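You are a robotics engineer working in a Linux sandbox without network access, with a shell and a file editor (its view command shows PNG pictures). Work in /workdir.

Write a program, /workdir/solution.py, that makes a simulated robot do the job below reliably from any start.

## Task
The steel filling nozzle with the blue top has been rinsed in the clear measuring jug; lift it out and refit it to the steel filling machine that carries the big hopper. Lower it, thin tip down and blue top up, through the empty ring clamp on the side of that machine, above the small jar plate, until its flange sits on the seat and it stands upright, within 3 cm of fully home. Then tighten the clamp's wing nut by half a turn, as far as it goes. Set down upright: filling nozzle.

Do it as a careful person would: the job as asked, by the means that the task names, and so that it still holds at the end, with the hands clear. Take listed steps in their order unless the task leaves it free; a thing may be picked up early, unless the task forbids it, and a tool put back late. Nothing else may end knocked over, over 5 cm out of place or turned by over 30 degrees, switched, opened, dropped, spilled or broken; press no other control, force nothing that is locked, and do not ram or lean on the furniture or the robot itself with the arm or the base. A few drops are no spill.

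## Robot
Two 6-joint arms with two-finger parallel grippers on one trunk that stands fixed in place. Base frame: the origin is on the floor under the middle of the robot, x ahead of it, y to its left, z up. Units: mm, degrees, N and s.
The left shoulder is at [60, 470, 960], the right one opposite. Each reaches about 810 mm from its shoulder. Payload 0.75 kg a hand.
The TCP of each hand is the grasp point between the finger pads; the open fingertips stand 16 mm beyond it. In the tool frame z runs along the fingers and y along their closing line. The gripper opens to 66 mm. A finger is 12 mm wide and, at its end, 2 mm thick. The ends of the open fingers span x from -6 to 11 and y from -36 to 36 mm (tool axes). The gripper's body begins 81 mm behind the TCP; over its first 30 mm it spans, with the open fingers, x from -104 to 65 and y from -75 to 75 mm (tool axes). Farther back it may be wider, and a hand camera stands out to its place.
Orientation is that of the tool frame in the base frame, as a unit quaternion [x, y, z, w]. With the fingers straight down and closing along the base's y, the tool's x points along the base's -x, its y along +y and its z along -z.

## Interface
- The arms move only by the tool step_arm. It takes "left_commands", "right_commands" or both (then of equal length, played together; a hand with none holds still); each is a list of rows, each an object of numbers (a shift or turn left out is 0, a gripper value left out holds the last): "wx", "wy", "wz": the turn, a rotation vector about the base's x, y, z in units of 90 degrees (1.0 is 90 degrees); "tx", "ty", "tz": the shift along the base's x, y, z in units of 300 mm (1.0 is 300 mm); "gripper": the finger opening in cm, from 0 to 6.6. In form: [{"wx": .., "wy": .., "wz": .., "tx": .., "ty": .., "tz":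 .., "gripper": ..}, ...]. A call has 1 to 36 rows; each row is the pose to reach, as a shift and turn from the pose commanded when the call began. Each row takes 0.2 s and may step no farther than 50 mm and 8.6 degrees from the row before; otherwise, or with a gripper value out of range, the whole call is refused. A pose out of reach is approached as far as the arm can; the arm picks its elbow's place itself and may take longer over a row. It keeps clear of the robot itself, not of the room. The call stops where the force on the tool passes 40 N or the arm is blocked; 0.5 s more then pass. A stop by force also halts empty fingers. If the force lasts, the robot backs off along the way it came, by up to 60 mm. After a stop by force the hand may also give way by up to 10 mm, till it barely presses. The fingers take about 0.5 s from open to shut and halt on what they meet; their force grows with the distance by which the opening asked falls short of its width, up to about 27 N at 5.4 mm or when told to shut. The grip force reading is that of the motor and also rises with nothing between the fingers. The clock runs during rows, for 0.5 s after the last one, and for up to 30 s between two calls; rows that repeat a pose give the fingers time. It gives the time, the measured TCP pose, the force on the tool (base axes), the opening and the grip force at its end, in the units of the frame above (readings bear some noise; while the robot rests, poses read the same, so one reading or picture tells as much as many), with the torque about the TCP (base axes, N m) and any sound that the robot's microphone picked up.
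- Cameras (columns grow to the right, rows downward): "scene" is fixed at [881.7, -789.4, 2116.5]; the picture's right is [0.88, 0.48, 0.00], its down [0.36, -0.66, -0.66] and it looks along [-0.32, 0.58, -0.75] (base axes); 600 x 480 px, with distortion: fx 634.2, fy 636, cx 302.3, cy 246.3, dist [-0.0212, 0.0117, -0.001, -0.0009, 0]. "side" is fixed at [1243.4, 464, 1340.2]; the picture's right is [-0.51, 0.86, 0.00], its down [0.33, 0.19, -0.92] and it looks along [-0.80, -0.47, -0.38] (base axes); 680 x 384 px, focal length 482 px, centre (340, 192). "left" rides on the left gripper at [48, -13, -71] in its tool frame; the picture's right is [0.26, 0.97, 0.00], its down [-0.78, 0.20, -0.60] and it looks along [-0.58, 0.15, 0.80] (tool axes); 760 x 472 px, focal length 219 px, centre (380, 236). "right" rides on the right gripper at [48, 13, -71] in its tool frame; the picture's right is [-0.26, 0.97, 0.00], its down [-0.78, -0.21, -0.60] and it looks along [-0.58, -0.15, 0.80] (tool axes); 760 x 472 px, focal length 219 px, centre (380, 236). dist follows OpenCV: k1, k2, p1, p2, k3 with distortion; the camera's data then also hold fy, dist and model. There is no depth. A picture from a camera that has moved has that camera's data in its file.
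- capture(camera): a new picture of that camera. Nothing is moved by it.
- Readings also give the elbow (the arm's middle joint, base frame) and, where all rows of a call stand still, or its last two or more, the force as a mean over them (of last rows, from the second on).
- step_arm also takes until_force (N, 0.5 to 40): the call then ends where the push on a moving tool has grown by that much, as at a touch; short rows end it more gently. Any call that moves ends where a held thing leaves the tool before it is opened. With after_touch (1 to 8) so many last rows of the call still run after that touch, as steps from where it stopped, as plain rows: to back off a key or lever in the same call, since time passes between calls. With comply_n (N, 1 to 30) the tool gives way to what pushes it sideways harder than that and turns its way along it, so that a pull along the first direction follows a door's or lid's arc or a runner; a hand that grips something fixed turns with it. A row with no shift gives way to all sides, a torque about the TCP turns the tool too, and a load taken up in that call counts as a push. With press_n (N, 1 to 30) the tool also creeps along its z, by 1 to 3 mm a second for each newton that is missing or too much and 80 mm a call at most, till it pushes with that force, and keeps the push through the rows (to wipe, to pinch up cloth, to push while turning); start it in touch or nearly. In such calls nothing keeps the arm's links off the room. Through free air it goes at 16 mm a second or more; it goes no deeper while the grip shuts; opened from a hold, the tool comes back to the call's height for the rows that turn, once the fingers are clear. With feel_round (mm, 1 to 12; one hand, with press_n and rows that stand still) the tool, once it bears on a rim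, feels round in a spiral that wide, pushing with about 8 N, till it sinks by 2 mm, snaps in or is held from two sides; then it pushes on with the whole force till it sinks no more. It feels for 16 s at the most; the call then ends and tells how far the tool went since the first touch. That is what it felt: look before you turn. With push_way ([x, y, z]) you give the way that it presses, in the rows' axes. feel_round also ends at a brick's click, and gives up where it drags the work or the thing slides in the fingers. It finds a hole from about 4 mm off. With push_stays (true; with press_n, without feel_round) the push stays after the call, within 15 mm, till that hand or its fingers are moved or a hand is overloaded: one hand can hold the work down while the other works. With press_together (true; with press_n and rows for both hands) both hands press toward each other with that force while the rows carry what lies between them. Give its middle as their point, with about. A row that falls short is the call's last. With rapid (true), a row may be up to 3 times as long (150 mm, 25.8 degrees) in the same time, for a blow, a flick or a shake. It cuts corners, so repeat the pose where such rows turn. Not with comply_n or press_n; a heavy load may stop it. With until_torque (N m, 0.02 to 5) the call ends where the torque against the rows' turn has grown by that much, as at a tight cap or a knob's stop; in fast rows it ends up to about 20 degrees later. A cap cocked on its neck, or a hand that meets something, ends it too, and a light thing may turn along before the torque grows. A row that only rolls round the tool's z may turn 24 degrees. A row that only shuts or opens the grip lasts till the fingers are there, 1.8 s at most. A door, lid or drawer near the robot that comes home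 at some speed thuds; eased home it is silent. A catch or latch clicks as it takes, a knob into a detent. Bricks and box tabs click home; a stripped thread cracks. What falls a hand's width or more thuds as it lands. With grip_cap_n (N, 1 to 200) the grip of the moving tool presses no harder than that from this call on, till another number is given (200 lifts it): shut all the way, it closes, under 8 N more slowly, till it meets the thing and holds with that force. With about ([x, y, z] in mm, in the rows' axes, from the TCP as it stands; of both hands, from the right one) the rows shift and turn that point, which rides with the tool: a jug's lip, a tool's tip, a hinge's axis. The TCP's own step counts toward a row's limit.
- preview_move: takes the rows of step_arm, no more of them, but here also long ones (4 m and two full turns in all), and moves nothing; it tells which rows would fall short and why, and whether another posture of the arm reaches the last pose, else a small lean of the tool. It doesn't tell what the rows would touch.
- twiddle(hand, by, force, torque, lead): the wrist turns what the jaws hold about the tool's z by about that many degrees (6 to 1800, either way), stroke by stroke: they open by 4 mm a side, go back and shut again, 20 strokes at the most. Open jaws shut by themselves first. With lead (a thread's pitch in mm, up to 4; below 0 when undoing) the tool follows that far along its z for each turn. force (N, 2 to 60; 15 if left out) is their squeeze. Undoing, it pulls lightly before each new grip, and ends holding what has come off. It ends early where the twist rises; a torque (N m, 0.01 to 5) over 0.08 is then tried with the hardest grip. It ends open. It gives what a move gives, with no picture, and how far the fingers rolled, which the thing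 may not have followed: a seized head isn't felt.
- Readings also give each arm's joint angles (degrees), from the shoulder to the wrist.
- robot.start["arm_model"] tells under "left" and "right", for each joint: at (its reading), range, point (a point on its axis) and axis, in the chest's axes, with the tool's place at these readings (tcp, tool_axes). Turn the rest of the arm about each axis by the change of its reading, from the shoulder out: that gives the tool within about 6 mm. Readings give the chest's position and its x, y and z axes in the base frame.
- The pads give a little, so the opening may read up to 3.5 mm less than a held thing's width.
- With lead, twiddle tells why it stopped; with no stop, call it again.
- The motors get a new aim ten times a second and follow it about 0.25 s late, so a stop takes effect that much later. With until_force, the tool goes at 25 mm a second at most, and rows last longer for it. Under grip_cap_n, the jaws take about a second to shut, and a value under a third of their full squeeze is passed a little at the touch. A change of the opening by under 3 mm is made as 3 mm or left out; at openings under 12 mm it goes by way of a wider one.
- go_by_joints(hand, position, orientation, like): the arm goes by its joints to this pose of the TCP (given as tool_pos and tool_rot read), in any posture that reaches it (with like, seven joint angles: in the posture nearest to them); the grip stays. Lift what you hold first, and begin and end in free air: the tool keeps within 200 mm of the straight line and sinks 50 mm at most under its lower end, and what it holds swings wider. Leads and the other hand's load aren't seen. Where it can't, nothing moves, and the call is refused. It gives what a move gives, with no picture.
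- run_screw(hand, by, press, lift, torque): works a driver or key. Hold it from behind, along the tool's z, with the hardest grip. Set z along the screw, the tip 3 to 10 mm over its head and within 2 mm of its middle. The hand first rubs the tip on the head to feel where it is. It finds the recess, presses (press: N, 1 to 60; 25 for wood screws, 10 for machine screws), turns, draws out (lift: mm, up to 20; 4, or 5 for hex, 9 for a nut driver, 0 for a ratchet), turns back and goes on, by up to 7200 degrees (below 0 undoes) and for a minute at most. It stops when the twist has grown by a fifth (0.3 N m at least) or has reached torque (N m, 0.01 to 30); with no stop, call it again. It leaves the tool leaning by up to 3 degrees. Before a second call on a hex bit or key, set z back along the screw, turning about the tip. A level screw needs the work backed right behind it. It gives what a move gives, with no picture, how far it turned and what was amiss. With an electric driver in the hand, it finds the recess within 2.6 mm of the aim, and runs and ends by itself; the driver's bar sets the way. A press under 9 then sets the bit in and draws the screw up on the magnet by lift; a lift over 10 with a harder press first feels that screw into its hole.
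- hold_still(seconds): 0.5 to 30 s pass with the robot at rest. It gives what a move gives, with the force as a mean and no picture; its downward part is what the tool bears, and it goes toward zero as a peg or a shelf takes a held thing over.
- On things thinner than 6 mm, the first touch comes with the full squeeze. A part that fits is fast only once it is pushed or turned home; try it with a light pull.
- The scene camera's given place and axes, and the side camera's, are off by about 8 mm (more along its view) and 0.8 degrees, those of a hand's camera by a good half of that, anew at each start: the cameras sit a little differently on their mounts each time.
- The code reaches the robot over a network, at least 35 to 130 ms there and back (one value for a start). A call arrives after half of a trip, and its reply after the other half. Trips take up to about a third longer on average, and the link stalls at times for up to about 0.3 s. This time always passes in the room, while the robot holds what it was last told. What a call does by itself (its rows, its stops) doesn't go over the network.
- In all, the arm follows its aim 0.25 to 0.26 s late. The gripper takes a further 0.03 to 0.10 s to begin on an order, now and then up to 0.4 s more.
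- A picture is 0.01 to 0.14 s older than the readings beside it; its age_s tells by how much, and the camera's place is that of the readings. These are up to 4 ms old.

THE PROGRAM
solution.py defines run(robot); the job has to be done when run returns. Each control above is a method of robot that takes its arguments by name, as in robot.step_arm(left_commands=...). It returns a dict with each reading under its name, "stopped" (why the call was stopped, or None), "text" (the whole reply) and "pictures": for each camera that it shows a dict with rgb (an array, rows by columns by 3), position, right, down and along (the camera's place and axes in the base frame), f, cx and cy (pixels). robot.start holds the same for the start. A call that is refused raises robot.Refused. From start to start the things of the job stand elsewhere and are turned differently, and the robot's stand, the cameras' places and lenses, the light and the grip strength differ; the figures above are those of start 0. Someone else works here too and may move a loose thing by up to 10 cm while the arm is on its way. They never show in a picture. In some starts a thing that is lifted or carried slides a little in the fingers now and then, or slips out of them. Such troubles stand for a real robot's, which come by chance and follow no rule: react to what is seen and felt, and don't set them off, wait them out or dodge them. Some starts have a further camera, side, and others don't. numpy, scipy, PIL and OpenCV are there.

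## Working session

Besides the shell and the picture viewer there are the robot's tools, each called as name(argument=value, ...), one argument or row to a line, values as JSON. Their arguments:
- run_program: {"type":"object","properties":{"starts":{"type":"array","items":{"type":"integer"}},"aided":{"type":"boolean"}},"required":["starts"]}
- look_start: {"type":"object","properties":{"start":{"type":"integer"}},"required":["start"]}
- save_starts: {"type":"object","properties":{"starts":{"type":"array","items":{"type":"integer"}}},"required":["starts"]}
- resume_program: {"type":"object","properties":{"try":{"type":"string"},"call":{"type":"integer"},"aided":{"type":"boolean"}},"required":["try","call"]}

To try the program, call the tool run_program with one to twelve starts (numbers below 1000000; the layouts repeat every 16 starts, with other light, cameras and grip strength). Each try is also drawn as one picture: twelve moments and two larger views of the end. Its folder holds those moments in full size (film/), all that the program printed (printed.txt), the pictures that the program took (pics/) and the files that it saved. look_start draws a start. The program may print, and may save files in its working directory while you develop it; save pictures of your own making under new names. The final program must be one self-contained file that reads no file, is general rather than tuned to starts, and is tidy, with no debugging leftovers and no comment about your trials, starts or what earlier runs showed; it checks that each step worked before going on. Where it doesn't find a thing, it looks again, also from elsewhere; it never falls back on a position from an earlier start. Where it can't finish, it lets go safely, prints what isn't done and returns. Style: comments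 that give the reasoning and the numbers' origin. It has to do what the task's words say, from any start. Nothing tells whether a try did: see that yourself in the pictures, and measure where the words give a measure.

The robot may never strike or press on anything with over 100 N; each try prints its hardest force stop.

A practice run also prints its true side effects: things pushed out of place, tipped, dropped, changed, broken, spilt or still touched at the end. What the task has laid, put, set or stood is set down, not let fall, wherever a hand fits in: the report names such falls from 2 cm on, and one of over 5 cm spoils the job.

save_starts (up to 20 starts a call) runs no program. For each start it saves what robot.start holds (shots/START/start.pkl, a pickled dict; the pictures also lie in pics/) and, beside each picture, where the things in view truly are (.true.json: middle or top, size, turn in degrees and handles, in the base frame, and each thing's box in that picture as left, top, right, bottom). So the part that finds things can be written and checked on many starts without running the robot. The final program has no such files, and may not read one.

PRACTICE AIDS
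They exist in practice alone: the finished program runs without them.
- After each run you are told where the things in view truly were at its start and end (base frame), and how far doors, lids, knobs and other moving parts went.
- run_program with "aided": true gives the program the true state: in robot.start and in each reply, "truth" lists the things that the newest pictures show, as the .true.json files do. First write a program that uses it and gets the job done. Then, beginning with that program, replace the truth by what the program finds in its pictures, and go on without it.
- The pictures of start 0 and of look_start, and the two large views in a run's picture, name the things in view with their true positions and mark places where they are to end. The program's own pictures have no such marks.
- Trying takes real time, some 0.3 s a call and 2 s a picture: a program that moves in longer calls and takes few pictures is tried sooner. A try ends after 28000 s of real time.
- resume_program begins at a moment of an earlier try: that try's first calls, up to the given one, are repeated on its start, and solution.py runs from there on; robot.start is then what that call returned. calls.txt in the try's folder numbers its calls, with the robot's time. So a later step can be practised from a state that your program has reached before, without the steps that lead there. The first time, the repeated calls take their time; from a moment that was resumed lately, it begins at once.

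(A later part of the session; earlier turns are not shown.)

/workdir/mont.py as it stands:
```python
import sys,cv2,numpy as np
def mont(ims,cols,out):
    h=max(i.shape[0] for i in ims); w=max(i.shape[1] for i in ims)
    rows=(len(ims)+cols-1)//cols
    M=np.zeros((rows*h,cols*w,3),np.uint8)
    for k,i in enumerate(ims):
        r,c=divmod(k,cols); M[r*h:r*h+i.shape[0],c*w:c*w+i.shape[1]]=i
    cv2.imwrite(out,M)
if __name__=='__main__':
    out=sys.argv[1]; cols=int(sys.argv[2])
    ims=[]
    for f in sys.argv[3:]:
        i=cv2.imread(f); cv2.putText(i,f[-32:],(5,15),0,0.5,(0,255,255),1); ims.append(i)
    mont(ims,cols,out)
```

run_program(
  starts=[0],
  aided=true,
)

```text
start 0: the program ran to its end; ended at 72 s after 49 calls; force stops 0; side effects: none; picture: runs/007_start0/film.png
truly, at the start (base frame, mm): wide filling nozzle middle [475.0, 53.0, 968.0], turned -90.0 degrees; nozzle holder top [750.0, 320.0, 918.0], turned -90.0 degrees; clamp wing nut middle [724.0, 272.0, 1023.0], turned to 180.0 degrees (shut 0.0, open 180.0); lotion jug middle [475.0, 38.0, 920.0], turned -90.0 degrees
truly, at the end (base frame, mm): wide filling nozzle middle [749.0, 320.0, 1044.0], turned -55.0 degrees; nozzle holder top [750.0, 320.0, 918.0], turned -90.0 degrees; clamp wing nut middle [723.0, 272.0, 1023.0], turned to 180.0 degrees (shut 0.0, open 180.0); nozzle clamp middle [732.0, 310.0, 1024.0], turned to 0.5 degrees (shut 0.0, open 40.0); rear clamp half middle [768.0, 310.0, 1024.0], turned to 0.5 degrees (shut 0.0, open 40.0); fill button middle [675.0, 480.0, 951.0], slid to -0.0 (shut 0.0, open 3.0); purge cup middle [850.0, 210.0, 876.0], turned -90.0 degrees; open cream jar middle [645.0, 10.0, 868.0], turned -40.0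 degrees; lotion jug middle [475.0, 38.0, 920.0], turned -90.0 degrees; dose dial middle [675.0, 610.0, 955.0], turned to 120.0 degrees (shut 0.0, open 120.0); seals drawer middle [502.0, 130.0, 738.0], slid to 0.0 (shut 0.0, open 340.0); hopper lid middle [850.0, 475.0, 1282.0], turned -90.0 degrees; fine filling nozzle middle [1005.0, 410.0, 974.0], turned -90.0 degrees; open cream jar middle [660.0, -75.0, 868.0], turned -15.0 degrees; torn gasket middle [1010.0, 240.0, 850.0], turned -90.0 degrees; packing tray middle [850.0, -65.0, 863.0], turned 0.0 degrees
truly, parts that move: clamp wing nut turns from 0 (shut) to 180 (open) degrees: 180 at the start, 180 to 180 on the way, 180 at the end; nozzle clamp turns from 0 (shut) to 40 (open) degrees: 0 at the start, 0 to 0.5 on the way, 0.5 at the end; rear clamp half turns from 0 (shut) to 40 (open) degrees: 0 at the start, 0 to 0.5 on the way, 0.5 at the end; fill button slides from 0 (shut) to 3 (open) mm: -0 at the start, -0 to -0 on the way, -0 at the end; dose dial turns from 0 (shut) to 120 (open) degrees: 120 at the start, 120 to 120 on the way, 120 at the end; filler piston slides from 0 (shut) to 40 (open) mm: -0 at the start, -0 to -0 on the way, -0 at the end; seals drawer slides from 0 (shut) to 340 (open) mm: 0 at the start, 0 to 0 on the way, 0 at the end
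[-1.2  0.4 11.4] [-0.1 -1.4  0. ] dq [ 0.  -0.6 -0.3 -1.2 -0.3  1. ] -++--+ F[15 -3  7] w23.6/28
tip-ring [  3.4  -0.1 -98.5]
  #37 t59 go [ 752.   320.9 1098.1] err [-1.8  0.8 16.7] [-0.4 -1.7  0.1] dq [ 0.  -0.9 -0.5 -0.7 -0.3  0.6] -++--+ F[4 0 6] w23.6/27
tip-ring [  4.   -0.4 -98.2]
      truth [748.0, 321.0, 1045.0] tilt 2 [928.0, 1162.0] [('clamp ', 180.0), ('nozzle', 0.2), ('lotion', [475.0, 38.0, 920.0])]
  #38 look derr [ 0.1  0.   0.  -0.1  0.1  0.1  0.1  0.  -0. ]
     nozzles [('[ 747.4  319.6 1156.6]', '[-1.2  0.5]', 0.77)]
top-ring [ -3.4  -0.4 132.9]
  #39 fingers (40,) [ 749.9  319.7 1113.4] F[-4  0 -1] w39.8/0
  #40 fingers (66,) [ 749.7  318.8 1114.4] F[ 1 -1  2] w65.6/0
      truth [749.0, 320.0, 1044.0] tilt 0 [928.0, 1160.0] [('clamp ', 180.0), ('nozzle', 0.5), ('lotion', [475.0, 38.0, 920.0])]
  #41 look derr [-0.2 -0.  -0.   0.1 -0.1 -0.  -0.1 -0.   0. ]
     nozzles [('[ 751.5  320.7 1156.8]', '[ 0.1 -0. ]', 0.78)]
top-ring [  0.7   0.7 133.2]
  #42 t66 go [ 670.2  316.2 1114.9] err [-2.9  1.7 13. ] [-0.3 -1.   0.2] dq [ 0.  -1.2 -0.2  0.6 -0.  -0.7] +-+--+ F[19 -6  0] w65.6/0
      truth [749.0, 320.0, 1044.0] tilt 0 [928.0, 1160.0] [('clamp ', 180.0), ('nozzle', 0.5), ('lotion', [475.0, 38.0, 920.0])]
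  #43 look derr [-0.1 -0.  -0.   0.1 -0.  -0.  -0.  -0.   0. ]
     nozzles [('[ 752.   321.6 1157.4]', '[0.1 0.1]', 0.8)]
top-ring [  1.2   1.6 133.7]
      truth [749.0, 320.0, 1044.0] tilt 0 [928.0, 1160.0] [('clamp ', 180.0), ('nozzle', 0.5), ('lotion', [475.0, 38.0, 920.0])]
  #45 t68 go [ 626.8  272.  1073.7] err [-0.1  1.8  5.8] [-0.2 -0.6  0.2] dq [-0.1 -0.5 -0.1 -0.1 -0.1  0.1] +++--+ F[ 4 -2  3] w65.6/0
      truth [749.0, 320.0, 1044.0] tilt 0 [928.0, 1160.0] [('clamp ', 180.0), ('nozzle', 0.5), ('lotion', [475.0, 38.0, 920.0])]
  #46 look derr [-0. -0. -0.  0. -0.  0.  0. -0. -0.]
     ring [ 750.9  320.9 1021.5] vs guess [ 0.1  0.9 -2.2] 0.53
  #47 t70 go [ 671.8  272.  1023.7] err [ 1.5 -0.5 10.3] [-0.4 -1.   0.1] dq [-0.  -0.4 -0.8  0.2  0.1 -0.3] -+---+ F[-13   6   3] w65.6/0
  #48 t72 go [ 671.8  272.  1023.7] err [ 0.1 -0.2  1.6] [-0.1 -0.3 -0.2] dq [-0.1 -0.1  0.  -0.5 -0.   0.5] -++--+ F[ 2 -2  6] w65.6/0
      truth [749.0, 320.0, 1044.0] tilt 0 [928.0, 1160.0] [('clamp ', 180.0), ('nozzle', 0.5), ('lotion', [475.0, 38.0, 920.0])]
  #49 look derr [ 0.   0.   0.  -0.1  0.  -0.   0.  -0.  -0. ]
     ring [ 751.   320.6 1020.7] vs guess [ 0.1  0.6 -3. ] 0.51
[ 25.6  30.8  92.2  40.8 -41.  146.8]
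calls 49 real 70 s
```

```bash
cd /workdir; cat runs/007_start0/printed.txt | cut -c1-200; ls runs/007_start0; cd runs/007_start0; python3 ../../mont.py ../../v/a.png 2 $(ls fit_*.jpg | tail -n 9 | head -n 4); python3 ../../mont.py ../../v/b.png 2 $(ls fit_*.jpg | tail -n 4)
```

```text
     nozzles [('[ 466.9   71.5 1066.2]', '[-0.4  1.2]', 0.8)]
  arm left cam [0.8 5.2 1.2] 0.76 err [ 1.1 -0.3 -0.3  0.9 -0.3 -1.1  0.   0.   0.1]
  #1 swing left [ 23.6  17.8  84.8  67.7 -30.6 115.4] [ 663.9  306.1 1157.2] F[-2  1  3] w66.0/0
      truth [475.0, 53.0, 968.0] tilt 0 [852.0, 1084.0] [('clamp ', 180.0), ('nozzle', 0.0), ('lotion', [475.0, 38.0, 920.0])]
  #2 look derr [-0.7  1.   1.   0.2 -2.  -0.6 -0.1 -0.1  0. ]
     ring [ 748.8  310.2 1014.5] vs guess [ -4.1  -5.4 -17.7] 0.79
  #3 t9 go [ 371.8  106.2 1163.2] err [-0.9  1.4  1. ] [-0.4  0.3  0.2] dq [ 0.2 -0.3  0.   0.8 -0.2 -0.3] +-++-- F[  8 -10   1] w66.0/0
      truth [475.0, 53.0, 968.0] tilt 0 [852.0, 1084.0] [('clamp ', 180.0), ('lotion', [475.0, 38.0, 920.0]), ('nozzle', 0.0)]
  #4 look derr [-0.5 -0.2 -0.2  0.2  0.3 -0.4 -0.2 -0.1  0. ]
     nozzles [('[ 477.6   48.7 1076.2]', '[ 0.6 -0.5]', 0.84)]
  #5 t12 go [ 389.    96.4 1034.2] err [-0.1  0.  -1.7] [ 0.1  0.4 -0.1] dq [-0.1  0.   0.1 -0.   0.3  0.2] -++--+ F[0 0 6] w66.0/0
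  #6 t14 go [ 437.5   70.4 1034.2] err [-0.  -0.3 -1.4] [-0.   0.3 -0.1] dq [-0.   0.1  0.  -0.1  0.2  0.3] -+--+- F[-9 11  1] w66.0/0
      truth [475.0, 53.0, 968.0] tilt 0 [852.0, 1084.0] [('clamp ', 180.0), ('lotion', [475.0, 38.0, 920.0]), ('nozzle', 0.0)]
  #7 look derr [-0.5 -0.2 -0.2  0.2  0.5 -0.5 -0.2 -0.1  0. ]
     nozzles [('[ 478.8   51.4 1079.5]', '[ 0.5 -0.5]', 0.87)]
  #8 t16 go [ 478.4   51.9 1037.5] err [ 0.3 -0.9 -1.3] [ 0.4 -0.2 -0.3] dq [-0.1  0.2 -0.1 -0.5  0.1 -0. ] -+--+- F[-10  10   1] w66.0/0
  #9 t18 go [ 478.4   51.8 1037.5] err [ 0.9  0.6 -0.6] [0.3 0.1 0.2] dq [-0.1  0.  -0.1  0.5  0.2 -0.6] +-++-- F[ 8 -8 -6] w66.0/0
  #10 t19 go [ 478.4   51.8 1037.5] err [0.8 0.8 0.4] [-0.1 -0.1  0.2] dq [-0.1  0.  -0.   0.1 -0.2 -0.1] +-+--+ F[  9 -12  -3] w66.0/0
  #11 t20 go [ 478.4   51.8 1037.5] err [-0.2 -0.2 -0.9] [-0.   0.4 -0. ] dq [ 0.  -0.  -0.   0.3  0.4  0. ] +-+-++ F[  7 -12  -6] w66.0/0
      truth [475.0, 53.0, 968.0] tilt 0 [852.0, 1084.0] [('clamp ', 180.0), ('lotion', [475.0, 38.0, 920.0]), ('nozzle', 0.0)]
  #12 look derr [ 0.3  0.1  0.1 -0.1 -0.2  0.2  0.1  0.  -0. ]
     nozzles [('[ 475.5   51.3 1078.4]', '[-0. -0.]', 0.83)]
  #13 fingers (0,) [ 476.2   50.3 1035.9] F[ 8 -8  0] w24.0/27
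  #14 t24 go [ 476.2   50.3 1050.9] err [ 0.4 -0.  -9.8] [0.8 1.2 0.1] dq [-0.   0.6  0.2  0.7  0.5 -0.3] +--++- F[  0   0 -15] w24.0/27
  #15 t26 go [ 476.2   50.3 1065.9] err [ 0.4 -0.3 -4.4] [0.5 0.3 0.1] dq [ 0.   0.4 -0.   0.4  0.1 -0.4] +--++- F[  1  -1 -14] w24.0/27
  #16 t28 go [ 476.2   50.3 1095.9] err [ 0.3  0.6 -2.7] [0.2 0.3 0.1] dq [-0.   0.1  0.2  0.2  0.  -0.1] +--++- F[  0  -2 -13] w24.0/27
  #17 t30 go [ 476.2   50.3 1155.9] err [-1.1 -0.9  0.9] [ 0.1  0.  -0.3] dq [ 0.1 -0.1 -0.   0.1  0.3 -0.2] +--++- F[  0  -2 -12] w23.6/27
  #18 t32 go [ 476.2   50.3 1240.9] err [ 0.9  0.8 -0.5] [0.1 0.2 0.5] dq [ 0.   0.1 -0.2  0.8 -0.5 -0.8] ---++- F[  0  -3 -11] w23.6/27
      truth [475.0, 54.0, 1174.0] tilt 1 [1057.0, 1290.0] [('clamp ', 180.0), ('lotion', [475.0, 38.0, 920.0]), ('nozzle', 0.0)]
  #19 look derr [-0.2 -0.2 -0.2 -0.   0.3 -0.1  0.1 -0.1  0. ]
     nozzles [('[ 475.    53.3 1286.8]', '[-1.   0.1]', 0.78)]
held [42.6  0.8 -1.8] [-189.4   -1.1    1.3]
  #20 t37 go [ 702.9  315.8 1250.8] err [ 2.  -0.8 -8.2] [0.4 0.6 0.4] dq [ 0.1  0.5  0.4 -0.9 -0.4  0.7] -+-+-- F[-19   9 -10] w23.6/27
  #21 t39 go [ 752.8  319.7 1247.8] err [ 1.6 -0.4 -4.5] [0.1 0.4 0.2] dq [ 0.   0.4 -0.2 -0.1 -0.3  0. ] -+-+-- F[-24  10 -10] w23.6/27
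  #22 t40 go [ 752.8  319.7 1247.8] err [ 0.8  0.7 -4.9] [-0.1  0.7  0.3] dq [ 0.   0.1  0.2  0.2 -0.5  0. ] --+++- F[ 30 -16   2] w23.6/28
  #23 t41 go [ 752.8  319.7 1247.8] err [-1.9  1.8  4.4] [-0.7 -0.3  0.4] dq [-0.  -0.3 -0.2 -0.1 -0.4  0.6] ----+- F[17 -8 -3] w23.6/27
  #24 t42 go [ 752.8  319.7 1247.8] err [ 1.   1.5 -6.7] [-0.1  0.8  0.5] dq [-0.  -0.   0.8 -0.5 -0.4  0.8] -++++- F[-10   4  -4] w23.6/27
  #25 t44 go [ 752.8  319.7 1247.8] err [ 1.4  0.2 -5.9] [-0.1  0.6  0.2] dq [-0.   0.1  0.6 -0.4 -0.1  0.6] -+-++- F[-10   4  -4] w23.6/27
      truth [750.0, 320.0, 1172.0] tilt 0 [1056.0, 1288.0] [('clamp ', 180.0), ('nozzle', 0.0)]
  #26 look derr [-0.1 -0.  -0.   0.2  0.  -0.2 -0.2 -0.   0. ]
     nozzles [('[ 753.5  320.4 1285. ]', '[0.6 0.2]', 0.77)]
held [42.5  1.  -1.7] [-189.4   -0.5    1.3]
     ring [ 750.7  320.  1024. ] vs guess [-0.9  0.9  0.6] 0.62
tip-ring [ 0.5 -0.2 29.1]
  #27 t46 go [ 751.9  320.8 1223.4] err [1.  1.  0.2] [-0.5  0.1  0.1] dq [-0.1  0.3 -0.8  1.1 -0.3 -0.7] --+-++ F[ 28 -13   0] w23.6/27
      truth [749.0, 320.0, 1153.0] tilt 1 [1037.0, 1269.0] [('clamp ', 180.0), ('nozzle', 0.0)]
  #28 look derr [-0.  -0.  -0.   0.1  0.  -0.  -0.1  0.   0. ]
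     nozzles [('[ 751.6  321.1 1266.2]', '[0.2 0.6]', 0.76)]
held [42.5  1.1 -1.7] [-189.5   -0.5    1.2]
     ring [ 750.8  320.  1023.7] vs guess [ 0.1 -0.  -0.3] 0.63
tip-ring [ 0.  -1.2 10.5]
  #29 t48 go [ 751.9  320.9 1193.1] err [0.9 0.2 1. ] [-0.3  0.1  0.1] dq [-0.   0.3 -0.8  1.4 -0.1 -1.2] +-+-++ F[21 -9 -5] w23.6/27
      truth [749.0, 320.0, 1123.0] tilt 0 [1007.0, 1239.0] [('clamp ', 180.0), ('nozzle', 0.0)]
  #30 look derr [ 0.1  0.   0.   0.   0.1 -0.  -0.   0.   0. ]
     nozzles [('[ 751.4  319.5 1236.1]', '[0.1 0.2]', 0.77)]
held [42.6  1.2 -1.8] [-189.4   -0.5    1.2]
tip-ring [  0.1  -1.4 -19.6]
  #31 t51 go [ 752.   320.9 1153.1] err [ 1.2 -2.1 -7.9] [-0.2  0.4 -0.4] dq [ 0.   0.4  0.5 -1.3  0.4  1.8] +++--+ F[3 0 1] w23.6/27
      truth [750.0, 319.0, 1073.0] tilt 0 [957.0, 1190.0] [('clamp ', 180.0), ('nozzle', 0.0)]
  #32 look derr [-0.  0.  0.  0.  0.  0.  0. -0.  0.]
     nozzles [('[ 751.4  317.8 1186.5]', '[-0.2  0.2]', 0.77)]
held [42.5  1.2 -2.3] [-189.4   -0.6    3.2]
tip-ring [  1.4  -2.9 -69.1]
  #33 t53 go [ 752.1  320.9 1123.1] err [ 0.5 -0.5 -1.3] [-0.6 -0.  -0.3] dq [-0.1  0.1  0.1 -0.6  0.3  1.1] -++--+ F[ 1 -1  2] w23.6/27
      truth [749.0, 320.0, 1051.0] tilt 0 [935.0, 1167.0] [('clamp ', 180.0), ('nozzle', 0.0), ('lotion', [475.0, 38.0, 920.0])]
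  #34 look derr [ 0.  0.  0. -0.  0. -0.  0. -0. -0.]
     nozzles [('[ 751.   319.3 1163.6]', '[0.  0.5]', 0.77)]
held [42.5  1.2 -2.3] [-189.4   -0.6    3.3]
tip-ring [ -0.   -2.8 -92.1]
  #35 t55 go [ 752.   320.9 1113.1] err [-0.3 -0.3  1.4] [-0.2 -0.2 -0.2] dq [-0.  -0.1  0.1 -0.4  0.2  0.5] -++--+ F[ 1 -1  3] w23.6/28
tip-ring [  0.2  -0.9 -98.5]
  #36 t57 go [ 752.   320.9 1103.1] err [-1.2  0.4 11.4] [-0.1 -1.4  0. ] dq [ 0.  -0.6 -0.3 -1.2 -0.3  1. ] -++--+ F[15 -3  7] w23.6/28
tip-ring [  3.4  -0.1 -98.5]
  #37 t59 go [ 752.   320.9 1098.1] err [-1.8  0.8 16.7] [-0.4 -1.7  0.1] dq [ 0.  -0.9 -0.5 -0.7 -0.3  0.6] -++--+ F[4 0 6] w23.6/27
tip-ring [  4.   -0.4 -98.2]
      truth [748.0, 321.0, 1045.0] tilt 2 [928.0, 1162.0] [('clamp ', 180.0), ('nozzle', 0.2), ('lotion', [475.0, 38.0, 920.0])]
  #38 look derr [ 0.1  0.   0.  -0.1  0.1  0.1  0.1  0.  -0. ]
     nozzles [('[ 747.4  319.6 1156.6]', '[-1.2  0.5]', 0.77)]
top-ring [ -3.4  -0.4 132.9]
  #39 fingers (40,) [ 749.9  319.7 1113.4] F[-4  0 -1] w39.8/0
  #40 fingers (66,) [ 749.7  318.8 1114.4] F[ 1 -1  2] w65.6/0
      truth [749.0, 320.0, 1044.0] tilt 0 [928.0, 1160.0] [('clamp ', 180.0), ('nozzle', 0.5), ('lotion', [475.0, 38.0, 920.0])]
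  #41 look derr [-0.2 -0.  -0.   0.1 -0.1 -0.  -0.1 -0.   0. ]
     nozzles [('[ 751.5  320.7 1156.8]', '[ 0.1 -0. ]', 0.78)]
top-ring [  0.7   0.7 133.2]
  #42 t66 go [ 670.2  316.2 1114.9] err [-2.9  1.7 13. ] [-0.3 -1.   0.2] dq [ 0.  -1.2 -0.2  0.6 -0.  -0.7] +-+--+ F[19 -6  0] w65.6/0
      truth [749.0, 320.0, 1044.0] tilt 0 [928.0, 1160.0] [('clamp ', 180.0), ('nozzle', 0.5), ('lotion', [475.0, 38.0, 920.0])]
  #43 look derr [-0.1 -0.  -0.   0.1 -0.  -0.  -0.  -0.   0. ]
     nozzles [('[ 752.   321.6 1157.4]', '[0.1 0.1]', 0.8)]
top-ring [  1.2   1.6 133.7]
      truth [749.0, 320.0, 1044.0] tilt 0 [928.0, 1160.0] [('clamp ', 180.0), ('nozzle', 0.5), ('lotion', [475.0, 38.0, 920.0])]
  #45 t68 go [ 626.8  272.  1073.7] err [-0.1  1.8  5.8] [-0.2 -0.6  0.2] dq [-0.1 -0.5 -0.1 -0.1 -0.1  0.1] +++--+ F[ 4 -2  3] w65.6/0
      truth [749.0, 320.0, 1044.0] tilt 0 [928.0, 1160.0] [('clamp ', 180.0), ('nozzle', 0.5), ('lotion', [475.0, 38.0, 920.0])]
  #46 look derr [-0. -0. -0.  0. -0.  0.  0. -0. -0.]
     ring [ 750.9  320.9 1021.5] vs guess [ 0.1  0.9 -2.2] 0.53
  #47 t70 go [ 671.8  272.  1023.7] err [ 1.5 -0.5 10.3] [-0.4 -1.   0.1] dq [-0.  -0.4 -0.8  0.2  0.1 -0.3] -+---+ F[-13   6   3] w65.6/0
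  #48 t72 go [ 671.8  272.  1023.7] err [ 0.1 -0.2  1.6] [-0.1 -0.3 -0.2] dq [-0.1 -0.1  0.  -0.5 -0.   0.5] -++--+ F[ 2 -2  6] w65.6/0
      truth [749.0, 320.0, 1044.0] tilt 0 [928.0, 1160.0] [('clamp ', 180.0), ('nozzle', 0.5), ('lotion', [475.0, 38.0, 920.0])]
  #49 look derr [ 0.   0.   0.  -0.1  0.  -0.   0.  -0.  -0. ]
     ring [ 751.   320.6 1020.7] vs guess [ 0.1  0.6 -3. ] 0.51
[ 25.6  30.8  92.2  40.8 -41.  146.8]
calls 49 real 70 s
calls.txt
film
film.png
fit_002.jpg
fit_004.jpg
fit_007.jpg
fit_012.jpg
fit_019.jpg
fit_026.jpg
fit_028.jpg
fit_030.jpg
fit_032.jpg
fit_034.jpg
fit_038.jpg
fit_041.jpg
fit_043.jpg
fit_046.jpg
fit_049.jpg
log.pkl
pics
printed.txt
solution.py
```

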